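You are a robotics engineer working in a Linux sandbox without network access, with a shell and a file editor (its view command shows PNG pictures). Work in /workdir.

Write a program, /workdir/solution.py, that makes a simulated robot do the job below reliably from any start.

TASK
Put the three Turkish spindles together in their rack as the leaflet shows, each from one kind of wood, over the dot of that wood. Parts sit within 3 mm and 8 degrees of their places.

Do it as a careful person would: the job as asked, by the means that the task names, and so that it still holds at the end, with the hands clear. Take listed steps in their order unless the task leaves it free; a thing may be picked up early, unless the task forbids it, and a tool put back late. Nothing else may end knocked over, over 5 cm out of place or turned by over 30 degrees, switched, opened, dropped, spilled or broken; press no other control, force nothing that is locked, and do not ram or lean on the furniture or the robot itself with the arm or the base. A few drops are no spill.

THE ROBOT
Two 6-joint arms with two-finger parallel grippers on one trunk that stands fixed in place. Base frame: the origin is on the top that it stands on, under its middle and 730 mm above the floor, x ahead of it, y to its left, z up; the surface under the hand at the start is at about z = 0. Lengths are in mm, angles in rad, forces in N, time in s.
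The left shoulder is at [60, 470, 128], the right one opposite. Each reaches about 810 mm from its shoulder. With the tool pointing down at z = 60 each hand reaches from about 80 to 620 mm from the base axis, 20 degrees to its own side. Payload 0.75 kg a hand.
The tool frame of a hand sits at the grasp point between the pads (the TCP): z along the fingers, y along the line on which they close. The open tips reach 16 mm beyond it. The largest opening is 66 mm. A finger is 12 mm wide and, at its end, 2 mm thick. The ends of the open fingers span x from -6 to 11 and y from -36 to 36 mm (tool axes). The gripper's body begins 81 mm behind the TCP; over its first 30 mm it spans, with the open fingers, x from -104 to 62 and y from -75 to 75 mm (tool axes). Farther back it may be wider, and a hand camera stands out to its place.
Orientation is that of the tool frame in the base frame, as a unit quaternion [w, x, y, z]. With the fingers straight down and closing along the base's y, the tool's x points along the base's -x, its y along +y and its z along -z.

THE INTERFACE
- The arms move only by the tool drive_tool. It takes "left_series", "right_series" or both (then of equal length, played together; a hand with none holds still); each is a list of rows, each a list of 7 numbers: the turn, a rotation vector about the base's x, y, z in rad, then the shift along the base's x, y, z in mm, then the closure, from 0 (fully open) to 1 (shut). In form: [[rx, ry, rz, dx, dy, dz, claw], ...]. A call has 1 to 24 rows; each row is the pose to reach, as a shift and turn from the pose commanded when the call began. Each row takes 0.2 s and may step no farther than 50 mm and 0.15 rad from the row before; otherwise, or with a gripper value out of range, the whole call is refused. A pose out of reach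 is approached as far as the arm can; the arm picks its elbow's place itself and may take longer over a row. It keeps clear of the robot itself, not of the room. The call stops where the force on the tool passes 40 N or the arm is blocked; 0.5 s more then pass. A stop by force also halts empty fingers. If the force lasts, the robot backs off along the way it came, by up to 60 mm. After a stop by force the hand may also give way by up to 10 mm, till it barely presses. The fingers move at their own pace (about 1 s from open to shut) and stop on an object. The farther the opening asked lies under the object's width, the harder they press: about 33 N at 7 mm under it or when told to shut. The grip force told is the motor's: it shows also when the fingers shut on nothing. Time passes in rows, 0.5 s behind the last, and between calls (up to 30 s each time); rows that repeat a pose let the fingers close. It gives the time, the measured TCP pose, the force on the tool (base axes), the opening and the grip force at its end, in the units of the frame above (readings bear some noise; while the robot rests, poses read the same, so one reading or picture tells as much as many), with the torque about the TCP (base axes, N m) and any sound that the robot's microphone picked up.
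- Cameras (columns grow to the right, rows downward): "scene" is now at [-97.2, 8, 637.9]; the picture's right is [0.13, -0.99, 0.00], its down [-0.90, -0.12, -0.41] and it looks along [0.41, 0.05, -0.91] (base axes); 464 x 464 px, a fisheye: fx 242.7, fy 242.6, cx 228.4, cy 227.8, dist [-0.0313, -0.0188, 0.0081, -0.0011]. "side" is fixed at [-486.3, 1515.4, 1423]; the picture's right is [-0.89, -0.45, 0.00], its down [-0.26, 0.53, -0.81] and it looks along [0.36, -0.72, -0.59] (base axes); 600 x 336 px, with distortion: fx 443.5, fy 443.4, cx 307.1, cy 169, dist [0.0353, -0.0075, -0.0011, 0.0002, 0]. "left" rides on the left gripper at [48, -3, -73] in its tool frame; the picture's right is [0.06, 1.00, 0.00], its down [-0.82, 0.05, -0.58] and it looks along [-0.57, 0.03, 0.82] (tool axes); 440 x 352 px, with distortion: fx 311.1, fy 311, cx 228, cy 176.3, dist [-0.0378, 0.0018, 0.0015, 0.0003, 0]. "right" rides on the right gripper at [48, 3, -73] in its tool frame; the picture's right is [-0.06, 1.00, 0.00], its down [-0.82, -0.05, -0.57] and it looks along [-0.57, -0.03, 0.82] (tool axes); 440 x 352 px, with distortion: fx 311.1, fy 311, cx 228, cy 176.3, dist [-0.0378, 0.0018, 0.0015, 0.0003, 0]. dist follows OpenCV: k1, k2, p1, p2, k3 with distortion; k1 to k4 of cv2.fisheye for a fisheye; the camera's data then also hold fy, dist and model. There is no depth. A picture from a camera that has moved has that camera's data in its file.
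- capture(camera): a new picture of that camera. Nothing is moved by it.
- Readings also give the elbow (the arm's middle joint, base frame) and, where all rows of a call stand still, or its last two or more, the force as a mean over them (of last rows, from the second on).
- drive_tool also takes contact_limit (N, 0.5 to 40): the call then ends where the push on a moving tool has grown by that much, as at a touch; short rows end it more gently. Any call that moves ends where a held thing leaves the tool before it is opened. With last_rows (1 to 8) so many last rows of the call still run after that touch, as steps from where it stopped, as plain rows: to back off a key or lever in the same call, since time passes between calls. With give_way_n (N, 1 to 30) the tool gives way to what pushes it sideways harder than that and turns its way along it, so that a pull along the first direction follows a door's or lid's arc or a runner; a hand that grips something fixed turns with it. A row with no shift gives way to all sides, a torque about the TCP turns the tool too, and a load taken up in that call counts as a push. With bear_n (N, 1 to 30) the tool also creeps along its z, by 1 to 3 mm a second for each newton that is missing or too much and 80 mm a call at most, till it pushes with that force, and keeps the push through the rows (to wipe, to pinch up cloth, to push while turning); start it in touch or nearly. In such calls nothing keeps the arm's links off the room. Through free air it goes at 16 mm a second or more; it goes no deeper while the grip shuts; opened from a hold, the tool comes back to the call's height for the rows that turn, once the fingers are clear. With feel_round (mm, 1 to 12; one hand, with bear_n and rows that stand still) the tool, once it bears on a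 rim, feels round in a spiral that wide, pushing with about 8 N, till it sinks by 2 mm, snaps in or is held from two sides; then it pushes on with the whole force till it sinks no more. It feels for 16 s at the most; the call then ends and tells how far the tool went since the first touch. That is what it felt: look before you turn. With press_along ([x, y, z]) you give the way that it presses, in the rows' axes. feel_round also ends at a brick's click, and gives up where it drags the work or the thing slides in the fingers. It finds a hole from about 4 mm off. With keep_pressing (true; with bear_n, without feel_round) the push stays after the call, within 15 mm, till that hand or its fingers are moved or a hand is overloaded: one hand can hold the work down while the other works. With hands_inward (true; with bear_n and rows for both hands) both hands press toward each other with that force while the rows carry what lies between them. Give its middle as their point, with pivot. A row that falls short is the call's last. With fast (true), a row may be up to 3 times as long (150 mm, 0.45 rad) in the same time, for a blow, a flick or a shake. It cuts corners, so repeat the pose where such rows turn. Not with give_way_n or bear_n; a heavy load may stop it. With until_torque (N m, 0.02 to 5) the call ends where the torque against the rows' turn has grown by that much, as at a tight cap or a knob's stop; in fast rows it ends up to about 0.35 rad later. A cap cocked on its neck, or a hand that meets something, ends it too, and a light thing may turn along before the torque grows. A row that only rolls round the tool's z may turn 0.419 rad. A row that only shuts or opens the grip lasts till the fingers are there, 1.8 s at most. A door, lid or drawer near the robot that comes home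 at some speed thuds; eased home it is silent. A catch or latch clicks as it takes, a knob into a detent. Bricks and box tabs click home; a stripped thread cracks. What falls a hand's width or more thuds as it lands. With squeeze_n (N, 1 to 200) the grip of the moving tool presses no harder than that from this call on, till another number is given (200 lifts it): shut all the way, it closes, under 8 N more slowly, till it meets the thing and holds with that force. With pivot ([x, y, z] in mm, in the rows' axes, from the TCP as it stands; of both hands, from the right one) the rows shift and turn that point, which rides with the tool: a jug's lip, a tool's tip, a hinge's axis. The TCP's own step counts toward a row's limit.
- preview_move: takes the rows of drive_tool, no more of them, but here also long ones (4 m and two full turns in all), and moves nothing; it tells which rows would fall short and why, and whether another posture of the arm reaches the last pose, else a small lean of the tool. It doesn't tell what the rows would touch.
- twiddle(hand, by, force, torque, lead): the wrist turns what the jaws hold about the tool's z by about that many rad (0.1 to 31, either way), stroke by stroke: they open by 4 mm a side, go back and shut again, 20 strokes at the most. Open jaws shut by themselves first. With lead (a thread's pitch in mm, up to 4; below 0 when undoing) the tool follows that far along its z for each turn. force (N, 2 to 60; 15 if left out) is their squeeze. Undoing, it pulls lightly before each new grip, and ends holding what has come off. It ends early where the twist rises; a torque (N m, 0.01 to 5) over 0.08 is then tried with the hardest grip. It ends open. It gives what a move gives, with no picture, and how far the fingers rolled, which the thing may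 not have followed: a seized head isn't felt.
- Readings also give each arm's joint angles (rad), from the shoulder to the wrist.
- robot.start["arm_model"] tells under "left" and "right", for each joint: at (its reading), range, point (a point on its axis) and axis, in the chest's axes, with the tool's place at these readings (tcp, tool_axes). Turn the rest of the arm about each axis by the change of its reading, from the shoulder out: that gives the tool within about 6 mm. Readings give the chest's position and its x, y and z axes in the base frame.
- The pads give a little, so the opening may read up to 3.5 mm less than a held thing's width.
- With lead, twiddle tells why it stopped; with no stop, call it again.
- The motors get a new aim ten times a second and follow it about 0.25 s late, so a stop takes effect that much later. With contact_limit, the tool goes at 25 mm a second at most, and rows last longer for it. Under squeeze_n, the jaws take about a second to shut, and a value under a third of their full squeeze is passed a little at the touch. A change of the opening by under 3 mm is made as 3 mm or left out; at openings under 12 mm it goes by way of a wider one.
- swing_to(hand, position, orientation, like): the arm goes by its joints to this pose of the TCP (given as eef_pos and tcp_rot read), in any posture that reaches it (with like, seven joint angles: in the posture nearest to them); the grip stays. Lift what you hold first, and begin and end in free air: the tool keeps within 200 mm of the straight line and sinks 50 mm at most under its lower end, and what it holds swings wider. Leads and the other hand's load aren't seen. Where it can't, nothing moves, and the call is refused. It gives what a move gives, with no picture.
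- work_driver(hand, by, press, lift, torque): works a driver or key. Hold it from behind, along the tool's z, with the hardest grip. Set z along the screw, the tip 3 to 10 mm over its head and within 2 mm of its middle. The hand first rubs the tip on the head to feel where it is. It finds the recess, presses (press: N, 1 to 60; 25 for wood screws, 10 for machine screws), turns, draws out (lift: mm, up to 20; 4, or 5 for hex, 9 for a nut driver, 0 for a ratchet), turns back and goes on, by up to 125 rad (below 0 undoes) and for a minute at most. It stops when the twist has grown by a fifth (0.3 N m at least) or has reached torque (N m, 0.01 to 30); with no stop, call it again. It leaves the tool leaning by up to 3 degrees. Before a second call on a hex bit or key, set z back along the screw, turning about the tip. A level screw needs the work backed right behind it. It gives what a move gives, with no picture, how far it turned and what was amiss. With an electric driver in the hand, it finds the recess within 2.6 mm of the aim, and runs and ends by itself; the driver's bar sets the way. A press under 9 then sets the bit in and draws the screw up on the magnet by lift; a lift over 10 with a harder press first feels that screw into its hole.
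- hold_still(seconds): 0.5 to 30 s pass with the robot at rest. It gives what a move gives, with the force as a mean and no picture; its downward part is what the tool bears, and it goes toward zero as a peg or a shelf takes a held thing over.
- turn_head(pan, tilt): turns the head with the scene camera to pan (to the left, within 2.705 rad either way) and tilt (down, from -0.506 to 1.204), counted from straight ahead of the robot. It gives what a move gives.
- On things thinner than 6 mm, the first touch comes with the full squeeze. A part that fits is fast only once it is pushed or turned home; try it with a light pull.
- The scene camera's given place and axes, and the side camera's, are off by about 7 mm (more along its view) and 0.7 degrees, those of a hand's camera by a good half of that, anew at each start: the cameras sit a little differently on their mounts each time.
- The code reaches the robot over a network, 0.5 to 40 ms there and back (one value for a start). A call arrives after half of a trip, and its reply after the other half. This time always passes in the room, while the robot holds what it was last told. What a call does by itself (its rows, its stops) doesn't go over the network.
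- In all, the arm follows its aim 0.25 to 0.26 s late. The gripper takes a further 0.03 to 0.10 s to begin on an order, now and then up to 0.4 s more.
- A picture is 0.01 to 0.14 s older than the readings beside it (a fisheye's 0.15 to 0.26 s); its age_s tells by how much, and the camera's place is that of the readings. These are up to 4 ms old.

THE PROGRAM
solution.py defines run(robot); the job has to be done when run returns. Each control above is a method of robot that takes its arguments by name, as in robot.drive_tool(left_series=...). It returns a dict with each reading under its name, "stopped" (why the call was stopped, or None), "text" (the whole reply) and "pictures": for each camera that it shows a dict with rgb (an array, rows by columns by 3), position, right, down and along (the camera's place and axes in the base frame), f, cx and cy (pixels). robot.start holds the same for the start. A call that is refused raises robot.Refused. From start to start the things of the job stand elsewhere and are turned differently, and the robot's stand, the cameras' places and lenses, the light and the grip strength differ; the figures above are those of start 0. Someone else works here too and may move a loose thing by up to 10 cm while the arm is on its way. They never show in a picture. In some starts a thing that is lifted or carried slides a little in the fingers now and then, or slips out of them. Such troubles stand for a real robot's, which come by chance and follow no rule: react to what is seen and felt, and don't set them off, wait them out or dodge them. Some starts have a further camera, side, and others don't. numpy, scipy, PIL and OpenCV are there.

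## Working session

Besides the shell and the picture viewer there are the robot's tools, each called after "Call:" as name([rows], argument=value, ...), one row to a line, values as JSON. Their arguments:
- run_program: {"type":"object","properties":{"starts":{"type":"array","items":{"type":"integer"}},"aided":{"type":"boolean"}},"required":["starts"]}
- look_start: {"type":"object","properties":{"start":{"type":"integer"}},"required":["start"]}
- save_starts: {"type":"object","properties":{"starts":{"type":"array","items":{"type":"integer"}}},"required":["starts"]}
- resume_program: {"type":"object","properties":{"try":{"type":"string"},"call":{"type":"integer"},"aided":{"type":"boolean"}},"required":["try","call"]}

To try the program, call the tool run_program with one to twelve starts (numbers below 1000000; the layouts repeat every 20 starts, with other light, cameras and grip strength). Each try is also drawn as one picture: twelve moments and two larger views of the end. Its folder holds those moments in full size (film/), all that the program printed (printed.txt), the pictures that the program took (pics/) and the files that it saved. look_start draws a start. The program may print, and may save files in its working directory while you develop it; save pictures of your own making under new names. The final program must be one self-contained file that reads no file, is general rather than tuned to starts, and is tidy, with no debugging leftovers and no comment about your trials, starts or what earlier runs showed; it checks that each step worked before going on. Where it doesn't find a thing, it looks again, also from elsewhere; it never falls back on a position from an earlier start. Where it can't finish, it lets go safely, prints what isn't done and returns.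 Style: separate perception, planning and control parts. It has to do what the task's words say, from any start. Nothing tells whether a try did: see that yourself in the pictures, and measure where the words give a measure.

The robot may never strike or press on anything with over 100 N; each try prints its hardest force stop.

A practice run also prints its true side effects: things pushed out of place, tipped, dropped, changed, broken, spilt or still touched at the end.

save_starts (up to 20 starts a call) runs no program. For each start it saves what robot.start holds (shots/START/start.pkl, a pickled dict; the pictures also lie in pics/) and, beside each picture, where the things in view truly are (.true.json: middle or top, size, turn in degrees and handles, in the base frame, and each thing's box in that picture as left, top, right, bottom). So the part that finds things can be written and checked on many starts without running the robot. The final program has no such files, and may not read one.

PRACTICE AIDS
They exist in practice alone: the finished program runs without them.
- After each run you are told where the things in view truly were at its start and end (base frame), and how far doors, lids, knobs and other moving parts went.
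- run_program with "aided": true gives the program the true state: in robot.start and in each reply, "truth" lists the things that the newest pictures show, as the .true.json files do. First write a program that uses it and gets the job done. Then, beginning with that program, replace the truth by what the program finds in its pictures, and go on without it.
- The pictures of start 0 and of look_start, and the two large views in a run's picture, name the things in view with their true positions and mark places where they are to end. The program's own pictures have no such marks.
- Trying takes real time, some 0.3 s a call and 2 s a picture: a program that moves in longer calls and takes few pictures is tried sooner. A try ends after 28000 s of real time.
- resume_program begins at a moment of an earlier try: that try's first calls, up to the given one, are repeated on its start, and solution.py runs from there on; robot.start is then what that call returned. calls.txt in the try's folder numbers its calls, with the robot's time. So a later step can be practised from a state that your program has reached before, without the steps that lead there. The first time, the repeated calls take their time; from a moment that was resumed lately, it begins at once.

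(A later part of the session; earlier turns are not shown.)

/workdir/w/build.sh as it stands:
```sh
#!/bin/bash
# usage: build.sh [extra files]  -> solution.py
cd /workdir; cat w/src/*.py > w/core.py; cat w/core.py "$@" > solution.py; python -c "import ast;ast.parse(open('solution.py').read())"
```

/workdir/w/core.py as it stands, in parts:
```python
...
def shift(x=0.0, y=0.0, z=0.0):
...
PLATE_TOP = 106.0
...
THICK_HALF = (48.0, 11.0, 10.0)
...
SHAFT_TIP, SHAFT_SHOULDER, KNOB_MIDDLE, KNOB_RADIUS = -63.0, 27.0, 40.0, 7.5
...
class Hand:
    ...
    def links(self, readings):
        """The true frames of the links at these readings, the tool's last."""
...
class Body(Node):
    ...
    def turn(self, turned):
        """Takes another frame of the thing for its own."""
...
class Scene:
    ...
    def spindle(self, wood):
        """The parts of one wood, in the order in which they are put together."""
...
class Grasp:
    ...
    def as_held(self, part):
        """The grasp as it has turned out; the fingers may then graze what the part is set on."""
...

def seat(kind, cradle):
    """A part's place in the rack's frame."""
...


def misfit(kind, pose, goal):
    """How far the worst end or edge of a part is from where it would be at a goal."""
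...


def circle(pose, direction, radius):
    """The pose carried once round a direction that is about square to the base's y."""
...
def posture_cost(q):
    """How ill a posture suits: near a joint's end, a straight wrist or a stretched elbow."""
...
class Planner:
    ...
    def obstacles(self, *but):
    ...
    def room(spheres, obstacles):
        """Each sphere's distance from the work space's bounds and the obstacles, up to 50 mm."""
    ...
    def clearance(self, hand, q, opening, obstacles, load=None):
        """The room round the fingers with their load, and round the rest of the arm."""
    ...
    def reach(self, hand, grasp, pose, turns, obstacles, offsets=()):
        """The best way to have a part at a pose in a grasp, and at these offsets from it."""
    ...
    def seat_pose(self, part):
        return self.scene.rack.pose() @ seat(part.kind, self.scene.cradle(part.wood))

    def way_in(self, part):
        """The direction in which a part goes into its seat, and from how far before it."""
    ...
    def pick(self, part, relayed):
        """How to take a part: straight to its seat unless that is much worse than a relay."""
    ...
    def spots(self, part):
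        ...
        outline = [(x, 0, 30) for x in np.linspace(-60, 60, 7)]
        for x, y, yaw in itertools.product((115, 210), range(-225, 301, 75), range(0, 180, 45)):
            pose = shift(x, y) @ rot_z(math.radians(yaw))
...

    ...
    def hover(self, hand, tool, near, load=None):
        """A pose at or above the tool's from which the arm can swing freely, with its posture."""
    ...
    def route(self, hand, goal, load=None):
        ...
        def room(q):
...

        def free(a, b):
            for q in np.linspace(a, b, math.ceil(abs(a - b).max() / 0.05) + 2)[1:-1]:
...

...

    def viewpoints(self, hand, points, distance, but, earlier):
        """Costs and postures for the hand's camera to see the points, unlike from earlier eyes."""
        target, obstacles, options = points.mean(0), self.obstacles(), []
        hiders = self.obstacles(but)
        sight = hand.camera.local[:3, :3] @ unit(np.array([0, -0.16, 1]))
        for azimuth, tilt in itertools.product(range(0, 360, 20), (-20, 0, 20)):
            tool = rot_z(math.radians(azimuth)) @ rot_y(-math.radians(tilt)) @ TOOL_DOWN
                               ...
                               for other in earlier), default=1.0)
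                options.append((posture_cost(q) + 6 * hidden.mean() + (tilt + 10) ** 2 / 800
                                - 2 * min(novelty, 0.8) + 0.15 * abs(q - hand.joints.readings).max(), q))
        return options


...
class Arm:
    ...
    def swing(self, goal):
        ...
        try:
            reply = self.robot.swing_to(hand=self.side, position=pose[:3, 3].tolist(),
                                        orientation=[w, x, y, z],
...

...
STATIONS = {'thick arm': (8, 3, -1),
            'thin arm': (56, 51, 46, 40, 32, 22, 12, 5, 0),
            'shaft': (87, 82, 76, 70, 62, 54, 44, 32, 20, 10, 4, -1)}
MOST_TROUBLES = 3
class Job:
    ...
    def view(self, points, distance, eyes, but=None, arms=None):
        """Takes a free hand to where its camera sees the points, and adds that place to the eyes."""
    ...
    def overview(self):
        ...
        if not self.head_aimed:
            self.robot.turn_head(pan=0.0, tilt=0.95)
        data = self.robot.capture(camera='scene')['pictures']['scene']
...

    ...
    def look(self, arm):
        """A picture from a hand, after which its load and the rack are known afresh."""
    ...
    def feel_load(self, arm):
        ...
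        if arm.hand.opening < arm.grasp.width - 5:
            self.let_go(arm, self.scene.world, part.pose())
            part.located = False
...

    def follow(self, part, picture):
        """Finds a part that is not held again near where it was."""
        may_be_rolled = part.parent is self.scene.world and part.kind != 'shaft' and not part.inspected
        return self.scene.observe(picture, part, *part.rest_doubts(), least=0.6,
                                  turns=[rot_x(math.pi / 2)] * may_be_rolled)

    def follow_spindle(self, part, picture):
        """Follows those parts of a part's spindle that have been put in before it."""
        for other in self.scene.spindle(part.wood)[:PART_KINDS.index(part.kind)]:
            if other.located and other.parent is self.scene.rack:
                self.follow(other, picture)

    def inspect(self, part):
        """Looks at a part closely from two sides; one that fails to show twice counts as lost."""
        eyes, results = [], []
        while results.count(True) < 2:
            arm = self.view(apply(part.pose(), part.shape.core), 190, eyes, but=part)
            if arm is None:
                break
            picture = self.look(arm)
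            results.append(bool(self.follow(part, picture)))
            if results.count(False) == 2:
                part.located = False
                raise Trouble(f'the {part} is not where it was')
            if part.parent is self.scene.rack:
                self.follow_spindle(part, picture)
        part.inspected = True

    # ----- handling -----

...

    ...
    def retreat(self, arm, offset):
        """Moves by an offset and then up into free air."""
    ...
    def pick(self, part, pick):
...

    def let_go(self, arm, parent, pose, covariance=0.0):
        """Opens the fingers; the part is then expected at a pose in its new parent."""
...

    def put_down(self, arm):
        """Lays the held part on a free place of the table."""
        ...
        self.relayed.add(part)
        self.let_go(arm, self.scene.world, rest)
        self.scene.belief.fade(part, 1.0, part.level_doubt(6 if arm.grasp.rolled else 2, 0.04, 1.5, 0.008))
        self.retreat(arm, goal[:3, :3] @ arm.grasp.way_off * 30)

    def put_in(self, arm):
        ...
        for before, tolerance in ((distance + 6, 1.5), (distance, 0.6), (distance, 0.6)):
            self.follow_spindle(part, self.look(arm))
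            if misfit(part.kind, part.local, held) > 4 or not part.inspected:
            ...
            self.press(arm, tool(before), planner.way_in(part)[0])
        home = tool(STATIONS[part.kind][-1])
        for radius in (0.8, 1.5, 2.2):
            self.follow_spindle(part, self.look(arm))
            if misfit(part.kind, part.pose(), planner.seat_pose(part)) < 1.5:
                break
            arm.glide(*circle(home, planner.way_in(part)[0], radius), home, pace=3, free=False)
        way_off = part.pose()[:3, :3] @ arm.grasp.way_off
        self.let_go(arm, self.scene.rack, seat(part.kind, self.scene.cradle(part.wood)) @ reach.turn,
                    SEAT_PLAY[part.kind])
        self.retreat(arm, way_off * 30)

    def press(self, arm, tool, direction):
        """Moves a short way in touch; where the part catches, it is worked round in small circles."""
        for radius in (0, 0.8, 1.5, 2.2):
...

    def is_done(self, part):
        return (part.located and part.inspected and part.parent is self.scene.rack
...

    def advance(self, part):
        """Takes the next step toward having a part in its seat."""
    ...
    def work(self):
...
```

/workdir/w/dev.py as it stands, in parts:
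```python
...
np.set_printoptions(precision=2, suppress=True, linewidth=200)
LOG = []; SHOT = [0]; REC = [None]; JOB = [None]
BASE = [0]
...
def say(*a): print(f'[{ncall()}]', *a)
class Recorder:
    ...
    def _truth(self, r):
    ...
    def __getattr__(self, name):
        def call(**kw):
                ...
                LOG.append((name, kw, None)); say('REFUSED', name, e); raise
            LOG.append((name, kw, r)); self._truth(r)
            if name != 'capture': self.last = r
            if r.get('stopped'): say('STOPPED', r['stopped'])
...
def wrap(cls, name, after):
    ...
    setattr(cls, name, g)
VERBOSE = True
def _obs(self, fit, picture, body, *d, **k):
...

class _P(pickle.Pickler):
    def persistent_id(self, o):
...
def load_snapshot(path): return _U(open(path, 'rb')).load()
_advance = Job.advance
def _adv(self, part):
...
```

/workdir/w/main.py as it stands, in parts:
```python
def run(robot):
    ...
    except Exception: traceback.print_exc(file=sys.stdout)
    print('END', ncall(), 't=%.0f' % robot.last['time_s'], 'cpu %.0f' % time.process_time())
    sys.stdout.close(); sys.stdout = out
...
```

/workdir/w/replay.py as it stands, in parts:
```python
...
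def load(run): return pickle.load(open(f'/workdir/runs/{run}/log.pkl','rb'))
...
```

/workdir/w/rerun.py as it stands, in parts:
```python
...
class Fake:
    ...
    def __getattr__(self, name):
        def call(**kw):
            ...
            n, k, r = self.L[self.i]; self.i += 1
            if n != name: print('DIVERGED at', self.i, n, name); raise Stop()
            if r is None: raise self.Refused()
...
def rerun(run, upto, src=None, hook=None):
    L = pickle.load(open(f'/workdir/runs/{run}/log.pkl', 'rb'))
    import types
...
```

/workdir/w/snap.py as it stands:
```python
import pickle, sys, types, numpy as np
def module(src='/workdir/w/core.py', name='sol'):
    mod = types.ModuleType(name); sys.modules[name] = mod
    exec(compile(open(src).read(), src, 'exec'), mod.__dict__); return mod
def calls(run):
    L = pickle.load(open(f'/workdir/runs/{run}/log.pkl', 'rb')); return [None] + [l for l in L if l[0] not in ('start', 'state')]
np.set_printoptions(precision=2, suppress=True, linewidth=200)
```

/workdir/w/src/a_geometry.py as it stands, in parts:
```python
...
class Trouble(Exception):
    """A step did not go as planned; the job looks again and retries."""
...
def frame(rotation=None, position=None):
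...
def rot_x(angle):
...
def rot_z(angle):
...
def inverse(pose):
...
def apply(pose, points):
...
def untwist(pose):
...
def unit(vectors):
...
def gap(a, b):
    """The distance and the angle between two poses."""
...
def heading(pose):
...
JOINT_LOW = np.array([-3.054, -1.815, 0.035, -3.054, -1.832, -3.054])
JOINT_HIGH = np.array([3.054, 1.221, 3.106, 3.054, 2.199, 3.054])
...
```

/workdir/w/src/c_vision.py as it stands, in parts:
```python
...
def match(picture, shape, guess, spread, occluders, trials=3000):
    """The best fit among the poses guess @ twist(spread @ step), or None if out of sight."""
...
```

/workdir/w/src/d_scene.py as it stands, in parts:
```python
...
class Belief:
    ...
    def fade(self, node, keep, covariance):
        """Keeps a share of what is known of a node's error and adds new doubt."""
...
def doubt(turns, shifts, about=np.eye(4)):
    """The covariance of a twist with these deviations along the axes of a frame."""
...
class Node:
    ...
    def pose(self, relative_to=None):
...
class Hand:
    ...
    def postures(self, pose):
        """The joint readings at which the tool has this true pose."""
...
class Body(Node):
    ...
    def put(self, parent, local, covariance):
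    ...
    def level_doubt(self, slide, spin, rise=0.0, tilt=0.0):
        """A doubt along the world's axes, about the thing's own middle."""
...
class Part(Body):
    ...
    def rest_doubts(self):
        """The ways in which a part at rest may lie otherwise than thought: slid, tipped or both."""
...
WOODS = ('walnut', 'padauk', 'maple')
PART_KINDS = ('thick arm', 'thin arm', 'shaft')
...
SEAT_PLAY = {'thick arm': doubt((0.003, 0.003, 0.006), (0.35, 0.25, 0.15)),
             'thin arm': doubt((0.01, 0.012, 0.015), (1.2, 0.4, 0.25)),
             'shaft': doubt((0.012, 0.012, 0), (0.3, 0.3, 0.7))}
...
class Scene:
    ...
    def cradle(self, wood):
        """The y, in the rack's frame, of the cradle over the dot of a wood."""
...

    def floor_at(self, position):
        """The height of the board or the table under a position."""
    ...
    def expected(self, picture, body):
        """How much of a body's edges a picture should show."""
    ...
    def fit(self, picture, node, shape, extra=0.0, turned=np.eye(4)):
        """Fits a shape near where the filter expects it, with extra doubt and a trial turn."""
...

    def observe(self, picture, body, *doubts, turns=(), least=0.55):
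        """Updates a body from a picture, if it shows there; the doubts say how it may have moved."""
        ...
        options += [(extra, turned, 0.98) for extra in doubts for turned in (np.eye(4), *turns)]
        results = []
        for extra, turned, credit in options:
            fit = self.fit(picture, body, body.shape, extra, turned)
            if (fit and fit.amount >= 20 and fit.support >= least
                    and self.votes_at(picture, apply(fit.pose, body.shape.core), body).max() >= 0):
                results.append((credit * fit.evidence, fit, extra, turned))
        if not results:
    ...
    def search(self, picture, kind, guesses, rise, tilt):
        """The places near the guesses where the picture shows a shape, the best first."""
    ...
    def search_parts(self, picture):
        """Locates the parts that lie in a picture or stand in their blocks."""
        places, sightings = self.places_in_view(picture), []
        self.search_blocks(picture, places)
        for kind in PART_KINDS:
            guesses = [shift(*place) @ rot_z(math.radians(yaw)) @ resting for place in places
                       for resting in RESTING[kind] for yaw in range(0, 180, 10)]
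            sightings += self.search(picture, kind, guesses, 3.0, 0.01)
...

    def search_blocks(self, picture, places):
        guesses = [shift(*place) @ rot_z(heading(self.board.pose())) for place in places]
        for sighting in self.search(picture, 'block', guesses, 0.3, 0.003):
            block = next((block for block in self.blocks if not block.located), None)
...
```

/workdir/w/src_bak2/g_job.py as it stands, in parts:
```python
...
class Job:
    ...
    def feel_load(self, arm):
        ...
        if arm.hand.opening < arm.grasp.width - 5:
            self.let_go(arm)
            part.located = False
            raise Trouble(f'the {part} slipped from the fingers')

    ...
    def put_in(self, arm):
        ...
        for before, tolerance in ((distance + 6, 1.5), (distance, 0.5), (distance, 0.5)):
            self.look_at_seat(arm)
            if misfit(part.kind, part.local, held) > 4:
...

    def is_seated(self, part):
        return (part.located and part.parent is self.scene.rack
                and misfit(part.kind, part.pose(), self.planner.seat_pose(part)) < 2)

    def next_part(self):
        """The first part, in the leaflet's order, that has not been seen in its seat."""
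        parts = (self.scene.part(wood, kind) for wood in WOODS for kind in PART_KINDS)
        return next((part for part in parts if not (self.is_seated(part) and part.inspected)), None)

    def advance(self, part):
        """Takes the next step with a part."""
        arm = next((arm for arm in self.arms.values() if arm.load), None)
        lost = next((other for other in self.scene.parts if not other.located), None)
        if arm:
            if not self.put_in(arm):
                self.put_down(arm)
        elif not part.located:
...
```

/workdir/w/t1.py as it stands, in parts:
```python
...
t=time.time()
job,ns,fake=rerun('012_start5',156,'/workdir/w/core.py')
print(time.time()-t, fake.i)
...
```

View /workdir/runs/013_start5/film.png

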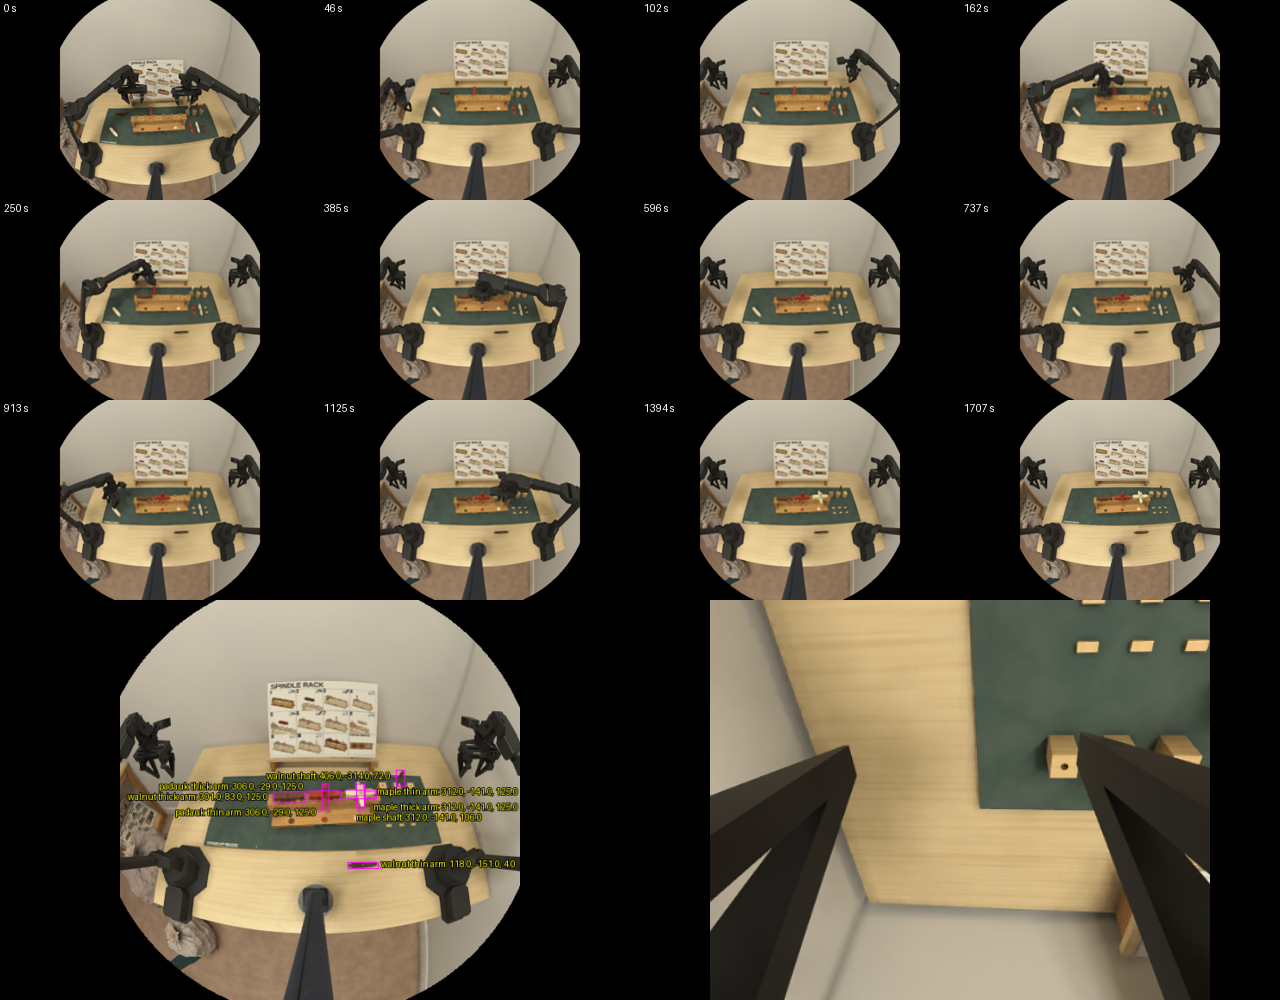

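```bash
cd /workdir; cat > w/tr.sh <<'EOF'
#!/bin/bash
# tr.sh run lo hi [exclude-regex]
python - "$@" <<'PY'
import sys,re,glob
run=glob.glob('/workdir/runs/%s*'%sys.argv[1])[0]; lo,hi=int(sys.argv[2]),int(sys.argv[3]); ex=sys.argv[4] if len(sys.argv)>4 else 'obs rack sup'
n=0
for l in open(run+'/trace.txt'):
    m=re.match(r'\[(\d+)\]',l)
    if m: n=int(m.group(1))
    if lo<=n<=hi and not re.search(ex,l): print(re.sub(r' +',' ',l.rstrip()).replace('[ ','[')[:130])
PY
EOF
chmod +x w/tr.sh; w/tr.sh 013 138 162 'obs'; w/tr.sh 013 239 372 'obs'
```

```text
the left hand has no free way
the left hand has no free way
the left hand has no free way
the padauk shaft is not where it was
[371] STOPPED stopped in row 13 (right hand): the held thing left the tool; the commanded pose is now the measured one
the right arm was stopped: stopped in row 13 (right hand): the held thing left the tool; the commanded pose is now the measured on
the padauk thin arm slipped from the fingers
```

```bash
cd /workdir; sed -n 1,12p runs/013_start5/trace.txt | cut -c1-150; grep -c . runs/013_start5/trace.txt; grep -n PLAN runs/013_start5/trace.txt | head -3; ls runs/013_start5/*.pkl | wc -l; grep -n "wrap\|announce" solution.py | head -20
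```

```text
[4] located rack [308. -26.   9.] up [ 0. -0.  1.] sup 0.65 n 273 err [-6.8  4.2 -0.5] tilt 0/0
[4] located board [327. -29.  -0.] up [-0. -0.  1.] sup 0.85 n 134 
[4] located stand [524. -30.  -0.] up [-0. -0.  1.] sup 0.62 n 160 
[15]   obs rack sup 0.71 n 738 step 1.3 err [-4.7  0.7 -0.5] tilt 0/0
[17]   obs rack sup 0.74 n 515 step 1.2 err [-4.5  0.7 -0.5] tilt 0/0
[19]   obs rack sup 0.73 n 374 step 4.0 err [-4.7  1.1 -0.5] tilt 0/0
[21]   obs rack sup 0.73 n 459 step 3.4 err [-4.9  1.3 -0.4] tilt 0/0
[33]   obs rack sup 0.76 n 573 step 2.4 err [-3.9  0.6 -0.5] tilt 0/0
[35]   obs rack sup 0.76 n 492 step 1.1 err [-3.8  0.7 -0.5] tilt 0/0
[37]   obs rack sup 0.75 n 384 step 4.1 err [-4.3  0.4 -0.4] tilt 0/0
[39]   obs rack sup 0.77 n 556 step 1.7 err [-4.3  0.4 -0.4] tilt 0/0
[42]   obs rack sup 0.76 n 194 step 2.0 err [-4.2 -0.1 -0.4] tilt 0/0
402
45
1970:def wrap(cls, name, after):
1983:wrap(Scene, 'observe', _obs)
1986:wrap(Scene, 'locate', _loc)
1987:wrap(Scene, 'search_parts', lambda self, r, picture: show(picture))
```

```bash
cd /workdir/w; cat >> dev.py <<'EOF'
def _glide(self, r, *t, **k):
    if not k.get('free', True) and VERBOSE:
        d = untwist(t[-1] @ inverse(self.pose())); say('   push%s miss' % (len(t) if len(t) > 1 else ''), (t[-1][:3, 3] - self.pose()[:3, 3]).round(1), (d[:3] * 1000).round(0), 'F', REC[0].last[self.side + '_ft_force'])
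wrap(Arm, 'glide', _glide)
wrap(Arm, 'settle', lambda self, r, *a, **k: VERBOSE and say('   settled %.2f' % r))
wrap(Arm, 'grip', lambda self, r, o: VERBOSE and say('   grip', o, self.hand.opening))
def _pick(self, r, part, relayed): say('PLAN', part, r.side, 'relay' if r.relay else 'direct', 'cost %.2f' % r.cost, r.reach.posture)
wrap(Planner, 'pick', _pick)
def announce(name):
    f = getattr(Job, name)
    def g(self, *a, **k):
        say(name.upper(), *(str(x) if isinstance(x, Body) else x.side for x in a if isinstance(x, (Body, Arm))), 't=%.0f' % REC[0].last['time_s'], 'cpu=%.0f' % time.process_time()); return f(self, *a, **k)
    setattr(Job, name, g)
for n in ('search', 'inspect', 'pick', 'put_in', 'put_down'): announce(n)
def _insp(self, r, part):
    if part.parent is self.scene.rack: say('  misfit', part, '%.2f' % misfit(part.kind, part.pose(), self.planner.seat_pose(part)))
wrap(Job, 'inspect', _insp)
EOF
./build.sh w/dev.py w/main.py
cat > t5.py <<'EOF'
from snap import *
C=calls(sys.argv[1]); lo,hi=int(sys.argv[2]),int(sys.argv[3]); names=sys.argv[4:]
for n in range(lo,hi+1):
    nm,kw,r=C[n]
    if r is None: print(n,nm,'refused'); continue
    if nm=='capture':
        print(n,'cap',*[f"{t['name'][-9:]} {t['centre']} y{t['yaw']} t{t.get('tilt')};" for t in r['truth'] if t['name'] in names]); continue
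    side=kw.get('hand') or ('left' if 'left_series' in kw else 'right')
    print(n,nm[:5],side[0],len(kw.get(side+'_series',[])),r[side+'_eef_pos'],'F',r[side+'_ft_force'],'w',r[side+'_width'],r['stopped'] or '')
EOF
python t5.py 013_start5 246 272 'padauk thin arm' 'spindle rack'; python t5.py 013_start5 328 372 'padauk shaft' 'spindle rack' 'padauk thin arm'
```

```text
246 cap  thin arm [244.0, -30.0, 124.0] y-90.0 t1; ndle rack [315.0, -30.0, 68.0] y-90.0 t0;
247 drive r 6 [224.8, -37.4, 138.1] F [-2.1, -3.1, -4.4] w 15.0 
248 drive r 6 [226.0, -39.8, 139.2] F [4.1, 10.7, 3.8] w 15.0 
249 drive r 6 [225.5, -39.8, 140.2] F [1.0, 3.0, -1.2] w 15.0 
250 cap  thin arm [250.0, -30.0, 126.0] y-90.0 t0; ndle rack [315.0, -30.0, 68.0] y-90.0 t0;
251 drive r 5 [232.9, -39.4, 137.9] F [-6.5, -16.2, -4.2] w 15.0 
252 drive r 4 [238.3, -39.2, 138.9] F [-7.0, -16.2, -5.2] w 15.0 
253 drive r 4 [243.8, -40.6, 140.0] F [-4.9, -5.6, -3.2] w 15.0 
254 drive r 4 [249.3, -39.1, 139.5] F [-1.0, -0.5, 3.5] w 15.0 
255 drive r 5 [258.0, -39.4, 139.0] F [-6.9, -15.9, -3.7] w 15.0 
256 drive r 6 [267.3, -38.4, 138.6] F [-6.9, -11.9, -1.8] w 15.0 
257 drive r 6 [277.0, -39.2, 139.4] F [-8.9, -17.8, -6.3] w 15.0 
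258 drive r 5 [283.9, -38.4, 139.3] F [-9.5, -16.2, -4.8] w 15.0 
259 drive r 4 [289.0, -38.5, 139.3] F [-8.4, -14.3, -1.7] w 15.0 
260 cap  thin arm [314.0, -30.0, 125.0] y-90.0 t1; ndle rack [315.0, -30.0, 68.0] y-90.0 t0;
261 drive r 12 [290.1, -38.0, 139.2] F [-0.3, 1.9, 7.8] w 15.0 
262 cap  thin arm [315.0, -29.0, 125.0] y-90.0 t1; ndle rack [315.0, -30.0, 68.0] y-90.0 t0;
263 drive r 12 [289.9, -38.0, 139.3] F [1.1, 3.1, 9.6] w 15.0 
264 cap  thin arm [315.0, -29.0, 125.0] y-90.0 t1; ndle rack [315.0, -30.0, 68.0] y-90.0 t0;
265 drive r 13 [289.3, -38.6, 139.2] F [2.9, 7.2, 11.9] w 15.0 
266 drive r 1 [289.4, -38.6, 139.3] F [-1.0, 0.1, -1.8] w 15.0 
267 drive r 6 [289.5, -38.6, 139.5] F [0.7, -0.8, -1.4] w 30.0 
268 drive r 7 [289.0, -37.7, 188.3] F [-8.8, -19.0, -8.2] w 30.0 
269 swing r 0 [317.6, -39.8, 231.4] F [13.2, 17.6, 7.6] w 30.0 
270 drive r 1 [318.9, -40.6, 230.8] F [2.4, 2.8, 1.0] w 30.0 
271 drive r 6 [319.0, -40.7, 230.6] F [5.2, 7.9, 5.0] w 66.0 
272 cap  thin arm [314.0, -30.0, 125.0] y-90.0 t0; ndle rack [315.0, -30.0, 68.0] y-90.0 t0;
328 drive r 6 [320.8, -54.8, 230.9] F [-1.3, -1.2, -2.5] w 13.7 
329 drive r 6 [321.1, -54.4, 234.6] F [-0.9, 2.2, 0.5] w 13.7 
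330 cap  thin arm [314.0, -30.0, 125.0] y-90.0 t0; auk shaft [315.0, -30.0, 205.0] y-42.0 t1; ndle rack [315.0, -30.0, 68.0] y-90.0 t0;
331 drive r 6 [321.2, -52.3, 233.1] F [0.7, 5.1, 0.7] w 13.7 
332 drive r 6 [321.0, -54.0, 231.2] F [0.9, 1.3, -1.1] w 13.7 
333 drive r 6 [320.8, -54.8, 231.2] F [0.2, -0.6, -3.1] w 13.7 
334 drive r 6 [320.5, -54.7, 232.3] F [0.2, 1.5, -2.9] w 13.7 
335 drive r 5 [320.8, -55.4, 225.4] F [-1.0, 1.3, 6.2] w 13.7 
336 drive r 4 [320.6, -55.6, 219.9] F [-1.2, 1.6, 6.1] w 13.7 
337 drive r 5 [321.2, -56.3, 215.3] F [-1.8, 1.5, 5.5] w 13.7 
338 drive r 5 [321.4, -56.6, 208.8] F [0.1, 0.9, 5.1] w 13.7 
339 drive r 5 [321.6, -56.0, 200.3] F [-0.4, 1.6, 5.4] w 13.7 
340 drive r 5 [322.2, -57.4, 192.8] F [0.4, 1.9, 6.3] w 13.7 
341 drive r 6 [322.0, -57.4, 183.2] F [-0.2, 0.6, 5.8] w 13.7 
342 drive r 7 [322.6, -56.6, 172.0] F [-2.4, 1.0, 6.6] w 13.7 
343 drive r 7 [322.4, -57.8, 160.1] F [0.0, 3.1, 4.7] w 13.7 
344 drive r 6 [322.5, -56.7, 150.6] F [0.6, -1.1, 6.3] w 13.7 
345 drive r 5 [322.9, -57.0, 145.8] F [0.6, 1.7, 4.8] w 13.7 
346 drive r 4 [323.0, -57.8, 140.5] F [0.3, 0.5, 6.0] w 13.7 
347 cap  thin arm [314.0, -30.0, 125.0] y-90.0 t0; auk shaft [315.0, -30.0, 107.0] y-43.0 t1; ndle rack [315.0, -30.0, 68.0] y-90.0 t0;
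348 drive r 1 [322.8, -58.3, 140.0] F [0.4, 1.2, -3.4] w 13.7 
349 drive r 6 [322.7, -58.4, 139.9] F [0.2, 1.9, -3.4] w 28.6 
350 drive r 8 [292.2, -71.5, 172.0] F [3.1, 2.8, -8.2] w 28.6 
351 drive r 1 [292.0, -71.7, 171.9] F [0.9, -1.6, -4.6] w 28.6 
352 drive r 6 [292.0, -71.7, 172.1] F [1.8, 5.5, -2.4] w 28.6 
353 swing r 0 [290.8, -82.9, 236.4] F [3.2, 9.4, -2.9] w 28.6 
354 swing r 0 [283.1, -59.2, 276.6] F [-7.8, -14.0, -11.0] w 28.6 
355 swing r 0 [290.0, -44.2, 207.0] F [-6.8, -10.7, -4.0] w 28.6 
356 drive r 8 [289.5, -43.1, 188.5] F [-4.5, -9.4, -7.3] w 28.6 
357 cap  thin arm [314.0, -30.0, 125.0] y-90.0 t0; auk shaft [315.0, -31.0, 106.0] y-43.0 t0; ndle rack [315.0, -30.0, 68.0] y-90.0 t0;
358 drive r 9 [290.4, -43.4, 162.7] F [-5.6, -8.3, -6.8] w 28.6 
359 drive r 6 [290.7, -41.5, 160.1] F [1.8, 3.7, -0.9] w 28.6 
360 drive r 6 [290.0, -42.0, 164.0] F [0.3, -0.5, -0.8] w 28.6 
361 drive r 6 [289.5, -41.0, 161.5] F [-4.5, -8.1, -6.9] w 28.6 
362 cap  thin arm [314.0, -30.0, 125.0] y-90.0 t0; auk shaft [315.0, -31.0, 106.0] y-43.0 t0; ndle rack [315.0, -30.0, 68.0] y-90.0 t0;
363 drive r 8 [289.8, -40.0, 140.0] F [0.7, 1.8, -2.1] w 28.6 
364 drive r 6 [289.7, -39.2, 142.5] F [0.2, 0.5, -1.8] w 28.6 
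365 drive r 6 [289.6, -39.7, 143.3] F [5.5, 9.8, 2.1] w 28.6 
366 drive r 6 [289.4, -40.1, 142.1] F [-4.6, -8.9, -4.7] w 28.6 
367 cap  thin arm [314.0, -30.0, 125.0] y-90.0 t0; auk shaft [315.0, -31.0, 106.0] y-43.0 t0; ndle rack [315.0, -30.0, 68.0] y-90.0 t0;
368 drive r 1 [289.6, -39.9, 142.4] F [0.0, -0.9, -1.8] w 28.6 
369 drive r 6 [289.4, -39.9, 142.7] F [-1.2, -5.1, 0.5] w 15.0 
370 cap  thin arm [314.0, -30.0, 125.0] y-90.0 t0; auk shaft [315.0, -31.0, 106.0] y-43.0 t0; ndle rack [315.0, -30.0, 68.0] y-90.0 t0;
371 drive r 14 [216.0, -58.7, 176.6] F [-0.7, -6.4, -3.5] w 0.0 stopped in row 13 (right hand): the held thing left the tool; the commanded pose is now the measured one
372 drive r 1 [216.0, -58.6, 176.7] F [-2.1, -6.0, -3.4] w 0.0 
```

```bash
cd /workdir/w; cat > off.py <<'EOF'
"""offline: from off import *  -> current core + dev harness names; snap(run, n) loads a snapshot"""
import sys, glob
exec(open('/workdir/w/core.py').read()); VERB = False
exec(open('/workdir/w/dev.py').read().split("VERBOSE = True")[0])
_d = open('/workdir/w/dev.py').read(); exec(_d[_d.index('class _P('):_d.index('_advance =')])
def rundir(run): return glob.glob(f'/workdir/runs/{run}*')[0]
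def snap(run, n):
    f = sorted(x for x in glob.glob(rundir(run) + '/s0*.pkl') + glob.glob(rundir(run) + '/s1*.pkl') if int(x[-8:-4]) <= n)[-1]
    JOB[0] = load_snapshot(f); JOB[0].at = int(f[-8:-4]); return JOB[0]
def calls(run):
    L = pickle.load(open(rundir(run) + '/log.pkl', 'rb')); L = [l for l in L if l[0] not in ('start', 'state')]
    base = min(int(x[-8:-4]) for x in glob.glob(rundir(run) + '/s[0-9]*.pkl')) if L[0][0] != 'swing_to' or L[2][0] != 'turn_head' else 0
    return [None] * (base + 1) + L
class Stop(BaseException): pass
class Fake:
    class Refused(Exception): pass
    def __init__(self, C, i, upto): self.C, self.i, self.upto = C, i, upto
    def __getattr__(self, name):
        def call(**kw):
            if self.i >= min(self.upto, len(self.C) - 1): raise Stop()
            self.i += 1; n, k, r = self.C[self.i]
            if n != name: print('DIVERGED at', self.i, n, name); raise Stop()
            if r is None: raise self.Refused()
            return r
        return call
def replay(run, n):
    """the job just before call n+1"""
    job = snap(run, n); job.robot = Fake(calls(run), job.at, n)
    for a in job.arms.values(): a.robot = job.robot
    try: job.work()
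    except Stop: pass
    return job
EOF
cat > t6.py <<'EOF'
from off import *
job=snap('013',153); sc=job.scene; pl=job.planner; part=sc.spindle('walnut')[1]
pk=pl.pick(part,True); print(pk.side,pk.cost,pk.reach.posture); h=sc.hands[pk.side]; h.opening=30
tool=part.pose()@pk.reach.turn@shift(*pk.grasp.way_off*45)@pk.grasp.tool
hov,q=pl.hover(h,tool,pk.reach.posture); print(hov[:3,3],q,h.joints.readings)
for x in np.linspace(h.joints.readings,q,14): print(h.links(x)[-1][:3,3],np.round(pl.clearance(h,x,30,pl.obstacles()),1))
EOF
python t6.py
```

```text
left 1.2124237739673185 [ 1.45  0.73  1.19  0.06  0.89 -0.1 ]
[ 115.77 -121.97   64.81] [ 1.45  0.68  1.12  0.06  1.   -0.09] [ 0.15 -0.48  1.79  0.    1.83  0.15]
[258.55 438.87 302.17] [131.2 116.6]
[287.64 409.18 297.46] [150.6 115. ]
[312.53 373.43 290.38] [164.  118.8]
[332.13 332.32 280.9 ] [168.3 127.9]
[345.45 286.72 269.03] [171.4 141.9]
[351.66 237.68 254.79] [157. 156.]
[350.11 186.39 238.23] [145.8 167.1]
[340.39 134.17 219.4 ] [ 66.4 183. ]
[322.28  82.38 198.4 ] [ 43.1 171.5]
[295.82  32.44 175.31] [21.8 56.3]
[261.31 -14.25 150.27] [12.  39.7]
[219.26 -56.36 123.4 ] [28.6 39.9]
[170.42 -92.63  94.86] [64.8 45.5]
[ 115.77 -121.97   64.81] [37.2 25.4]
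```

```bash
cd /workdir/w; cat > ed.py <<'EOF'
def sub(f,a,b,n=1):
    f='/workdir/w/src/'+[x for x in __import__('os').listdir('/workdir/w/src') if x.startswith(f)][0]
    s=open(f).read(); assert s.count(a)>=1,(f,a); open(f,'w').write(s.replace(a,b) if n==0 else s.replace(a,b,n))
def between(f,a,b,new):
    f='/workdir/w/src/'+[x for x in __import__('os').listdir('/workdir/w/src') if x.startswith(f)][0]
    s=open(f).read(); i=s.index(a); j=s.index(b,i) if b else len(s); open(f,'w').write(s[:i]+new+s[j:])
EOF
python - <<'EOF'
from ed import *
between('e',"        def free(a, b):","    def viewpoints(","""        def shortfall(postures, worst):
            \"\"\"By how much a way misses the room that is wished for; stops early beyond the worst.\"\"\"
            short = 0.0
            for a, b in zip(postures, postures[1:]):
                for q in np.linspace(a, b, math.ceil(abs(a - b).max() / 0.05) + 2)[1:]:
                    wish = min(30, *(end_room - 3 + 40 * abs(q - end).max() for end, end_room in ends))
                    short = max(short, 1 - room(q) / max(wish, 1) if wish > 0 else 0)
                    if short >= worst or hand.links(q)[-1][0, 3] < 60:
                        return math.inf
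            return short

        def raised(q, lift):
            return q - (0, lift, 0, 0, 0, 0)

        middle, random = (start + goal) / 2, np.random.default_rng(0)
        routes = [[], *([raised(middle, lift)] for lift in (0.15, 0.3)),
                  *([raised(start, lift), raised(goal, lift)] for lift in (0.15, 0.3, 0.45, 0.6)),
                  *([raised(middle, 0.2) + random.normal(0, 0.25, 6)] for _ in range(30))]
        best, least = None, 0.7
        for vias in routes:
            if least > 0 and all(((JOINT_LOW < q) & (q < JOINT_HIGH)).all() for q in vias):
                short = shortfall([start, *vias, goal], least)
                if short < least:
                    best, least = [*vias, goal], short
        if best is None:
            raise Trouble(f'the {hand.side} hand has no free way')
        return best

""")
sub('e',"itertools.product((115, 210), range(-225, 301, 75), range(0, 180, 45))","itertools.product((112, 136, 210), range(-225, 301, 75), range(0, 180, 45))")
sub('e',"""                options.append((posture_cost(q) + 6 * hidden.mean() + (tilt + 10) ** 2 / 800
""","""                options.append((posture_cost(q) + 6 * hidden.mean() + (tilt + 10) ** 2 / 800
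                                + 4 * (unit(eye - target) @ length) ** 2
""")
sub('e',"""        hiders = self.obstacles(but)
""","""        hiders = self.obstacles(but)
        length = unit(points[-1] - target) if but else np.zeros(3)
""")
between('d',"    def observe(","        results = []","""    def observe(self, picture, body, *doubts, turns=(), least=0.55, credit=0.98):
        \"\"\"Updates a body from a picture, if it shows there.

        The doubts and turns are ways in which it may have moved; their evidence counts by the credit.
        \"\"\"
        options = [(0.0, np.eye(4), 1.0)]
        options += [(extra, turned, credit) for extra in doubts for turned in (np.eye(4), *turns)]
""")
sub('d',"        for extra, turned, credit in options:","        for extra, turned, share in options:")
sub('d',"results.append((credit * fit.evidence,","results.append((share * fit.evidence,")
sub('d',"fit.amount >= 20 and fit.support >= least","fit.amount >= 14 and fit.support >= least")
sub('d',"""    def floor_at(""","""    def racked(self, wood):
        \"\"\"The parts of one wood that have been put into the rack.\"\"\"
        return [part for part in self.spindle(wood) if part.located and part.parent is self.rack]

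    def seat(self, part):
        \"\"\"A part's place in the rack's frame.\"\"\"
        middle = shift(0, self.cradle(part.wood), PLATE_TOP + THICK_HALF[2])
        return {'thick arm': middle @ rot_z(math.pi / 2), 'thin arm': middle,
                'shaft': middle @ shift(z=THICK_HALF[2] - SHAFT_SHOULDER)}[part.kind]

    def assume_seated(self, part):
        part.put(self.rack, self.seat(part), SEAT_PLAY[part.kind])

    def floor_at(""")
between('e',"def seat(kind, cradle):","def misfit(","")
sub('e',"seat(part.kind, self.scene.cradle(part.wood))","self.scene.seat(part)")
sub('d',"""        places, sightings = self.places_in_view(picture), []
        self.search_blocks(picture, places)
        for kind in PART_KINDS:
""","""        places, sightings = self.places_in_view(picture), []
        self.search_seats(picture)
        self.search_blocks(picture, places)
        for kind in filter(self.missing, PART_KINDS):
""")
sub('d',"""    def search_blocks(self, picture, places):
        guesses = [shift(*place) @ rot_z(heading(self.board.pose())) for place in places]
""","""    def search_seats(self, picture):
        \"\"\"A part that was lost near its seat may be in it.\"\"\"
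        for part in self.parts:
            last = part.parent, part.local
            if (not part.located and part.parent is not None
                    and gap(part.pose(self.rack), self.seat(part))[0] < 100):
                self.assume_seated(part)
                part.inspected = False
                if not self.observe(picture, part, *part.rest_doubts(), least=0.72, credit=0.8):
                    (part.parent, part.local), part.located = last, False

    def search_blocks(self, picture, places):
        guesses = [shift(*place) @ rot_z(heading(self.board.pose())) for place in places
                   if not all(block.located for block in self.blocks)]
""")
between('g',"    def follow(self","    # ----- handling","""    def follow(self, part, picture):
        \"\"\"Finds a part that is not held again near where it was.\"\"\"
        scene = self.scene
        may_be_rolled = part.parent is scene.world and part.kind != 'shaft' and not part.inspected
        return scene.observe(picture, part, *part.rest_doubts(), least=0.6,
                             turns=[rot_x(math.pi / 2)] * may_be_rolled,
                             credit=0.8 if self.is_seated(part) else 0.98)

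    def look_at_seat(self, arm):
        \"\"\"Looks at the held part and at what is in the rack of its spindle.\"\"\"
        scene, picture = self.scene, self.look(arm)
        for other in scene.racked(arm.load.wood):
            if not scene.observe(picture, other) and scene.expected(picture, other) > 40:
                other.inspected = False

    def inspect(self, part):
        \"\"\"Looks at a part closely from two sides; one that fails to show twice counts as lost.\"\"\"
        eyes, results = [], []
        while results.count(True) < 2:
            arm = self.view(apply(part.pose(), part.shape.core), 190, eyes, but=part)
            if arm is None:
                break
            results.append(bool(self.follow(part, self.look(arm))))
            if results.count(False) == 2:
                part.located = False
                raise Trouble(f'the {part} is not where it was')
        part.inspected = True

""")
between('g',"    def let_go(","    def put_down(","""    def let_go(self, arm):
        \"\"\"Opens the fingers and leaves the part where it is.\"\"\"
        part, arm.load = arm.load, None
        opening = arm.grasp.as_held(part).opening
        part.put(self.scene.world, part.pose(), doubt(0.05, 3))
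        part.inspected = False
        arm.grip(opening)

""")
sub('g',"self.let_go(arm, self.scene.world, part.pose())","self.let_go(arm)")
sub('g',"""        self.let_go(arm, self.scene.world, rest)
        self.scene.belief.fade(part, 1.0, part.level_doubt(6 if arm.grasp.rolled else 2, 0.04, 1.5, 0.008))
""","""        self.let_go(arm)
        part.put(self.scene.world, rest, part.level_doubt(6 if arm.grasp.rolled else 2, 0.04, 1.5, 0.008))
""")
sub('g',"self.follow_spindle(part, self.look(arm))","self.look_at_seat(arm)",0)
between('g',"        home = tool(STATIONS","    def press(","""        for radius in (0.8, 1.5, 2.2):
            self.look_at_seat(arm)
            if gap(part.pose(), planner.seat_pose(part))[0] < 1.3 or misfit(part.kind, part.local, held) > 9:
                break
            home = tool(STATIONS[part.kind][-1])
            arm.glide(*circle(home, planner.way_in(part)[0], radius), home, pace=3, free=False)
        way_off = part.pose()[:3, :3] @ arm.grasp.way_off
        self.let_go(arm)
        self.scene.assume_seated(part)
        self.retreat(arm, way_off * 30)

""")
between('g',"    def is_done(","    def advance(","""    def is_seated(self, part):
        return (part.parent is self.scene.rack
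                and misfit(part.kind, part.pose(), self.planner.seat_pose(part)) < 2.4)

    def next_of(self, wood):
        \"\"\"The part to deal with next in one spindle; the last one put in vouches for the others.\"\"\"
        parts, racked = self.scene.spindle(wood), self.scene.racked(wood)
        if racked and not (racked[-1].inspected and self.is_seated(racked[-1])):
            return racked[-1]
        return next(iter(parts[parts.index(racked[-1]) + 1:] if racked else parts), None)

    def next_part(self):
        woods = (wood for wood in WOODS if self.troubles[wood] < MOST_TROUBLES)
        return next(filter(None, map(self.next_of, woods)), None)

""")
s=open('dev.py').read()
s=s.replace("            LOG.append((name, kw, r)); self._truth(r)\n","            LOG.append((name, kw, r)); self._truth(r); WALL[name] = WALL.get(name, 0) + time.time() - t0\n").replace("        def call(**kw):\n","        def call(**kw):\n            t0 = time.time()\n").replace("LOG = [];","WALL = {}; T0 = time.time(); LOG = [];")
open('dev.py','w').write(s)
s=open('main.py').read()
s=s.replace("'cpu %.0f' % time.process_time())","'cpu %.0f' % time.process_time(), 'wall %.0f' % (time.time() - T0), {k: round(v) for k, v in WALL.items()})")
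open('main.py','w').write(s)
EOF
./build.sh w/dev.py w/main.py
cat > t7.py <<'EOF'
from off import *
import cProfile,pstats
C=calls('013'); fake=Fake(C,0,140); fake.start=pickle.load(open(rundir('013')+'/log.pkl','rb'))[0][2]
job=Job(fake); pr=cProfile.Profile(); pr.enable()
try: job.run()
except Stop: pass
pr.disable(); print(fake.i); pstats.Stats(pr).sort_stats('cumtime').print_stats(38)
EOF
python t7.py | cut -c1-150 | grep -v '^$' | sed 's/ \+/ /g'
```

```text
the left arm did not arrive: None
DIVERGED at 68 capture swing_to
68
 22890478 function calls (22869809 primitive calls) in 59.832 seconds
 Ordered by: cumulative time
 List reduced from 388 to 38 due to restriction <38>
 ncalls tottime percall cumtime percall filename:lineno(function)
 1 0.000 0.000 59.833 59.833 <string>:1966(run)
 1 0.000 0.000 53.809 53.809 <string>:1955(work)
 3 0.000 0.000 53.809 17.936 <string>:1932(advance)
 1 0.004 0.004 53.596 53.596 <string>:1725(search)
 43 0.013 0.000 53.550 1.245 <string>:1033(search)
 12 0.154 0.013 50.158 4.180 <string>:1072(search_parts)
 43 0.698 0.016 44.708 1.040 <string>:639(sweep)
 43271 2.188 0.000 34.174 0.001 <string>:538(__init__)
 30218 11.158 0.000 15.714 0.001 <string>:552(agreement)
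 43403 2.266 0.000 15.101 0.000 <string>:523(in_sight)
 215 0.015 0.000 12.954 0.060 <string>:979(fit)
 215 0.670 0.003 12.822 0.060 <string>:609(match)
 1018 0.597 0.001 7.387 0.007 <string>:584(refine)
 100972 4.834 0.000 7.341 0.000 <string>:275(hides)
 216664 6.001 0.000 6.943 0.000 <string>:450(project)
 1 0.000 0.000 6.024 6.024 <string>:1706(get_ready)
 43271 1.623 0.000 5.897 0.000 <string>:251(edges)
 1290749 5.864 0.000 5.864 0.000 {method 'reduce' of 'numpy.ufunc' objects}
 3 0.004 0.001 4.173 1.391 <string>:1051(search_furniture)
 25 0.001 0.000 4.011 0.160 <string>:988(observe)
 43417 0.965 0.000 3.285 0.000 <string>:465(shows)
 3165 0.335 0.000 2.878 0.001 <string>:486(edges_near)
 12 0.002 0.000 2.846 0.237 <string>:1106(search_blocks)
 12 0.000 0.000 2.686 0.224 <string>:1745(look)
 293354 0.170 0.000 2.342 0.000 {method 'clip' of 'numpy.ndarray' objects}
 15825 1.291 0.000 2.171 0.000 <string>:488(probe)
 372155 0.202 0.000 1.969 0.000 {method 'sum' of 'numpy.ndarray' objects}
 2 0.001 0.000 1.830 0.915 <string>:1714(get_to_know_hand)
 3225 0.045 0.000 1.750 0.001 {built-in method builtins.sum}
 12660 0.011 0.000 1.705 0.000 <string>:495(<genexpr>)
 124244 0.411 0.000 1.636 0.000 <string>:79(unit)
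 22 0.001 0.000 1.353 0.062 <string>:1679(view)
```

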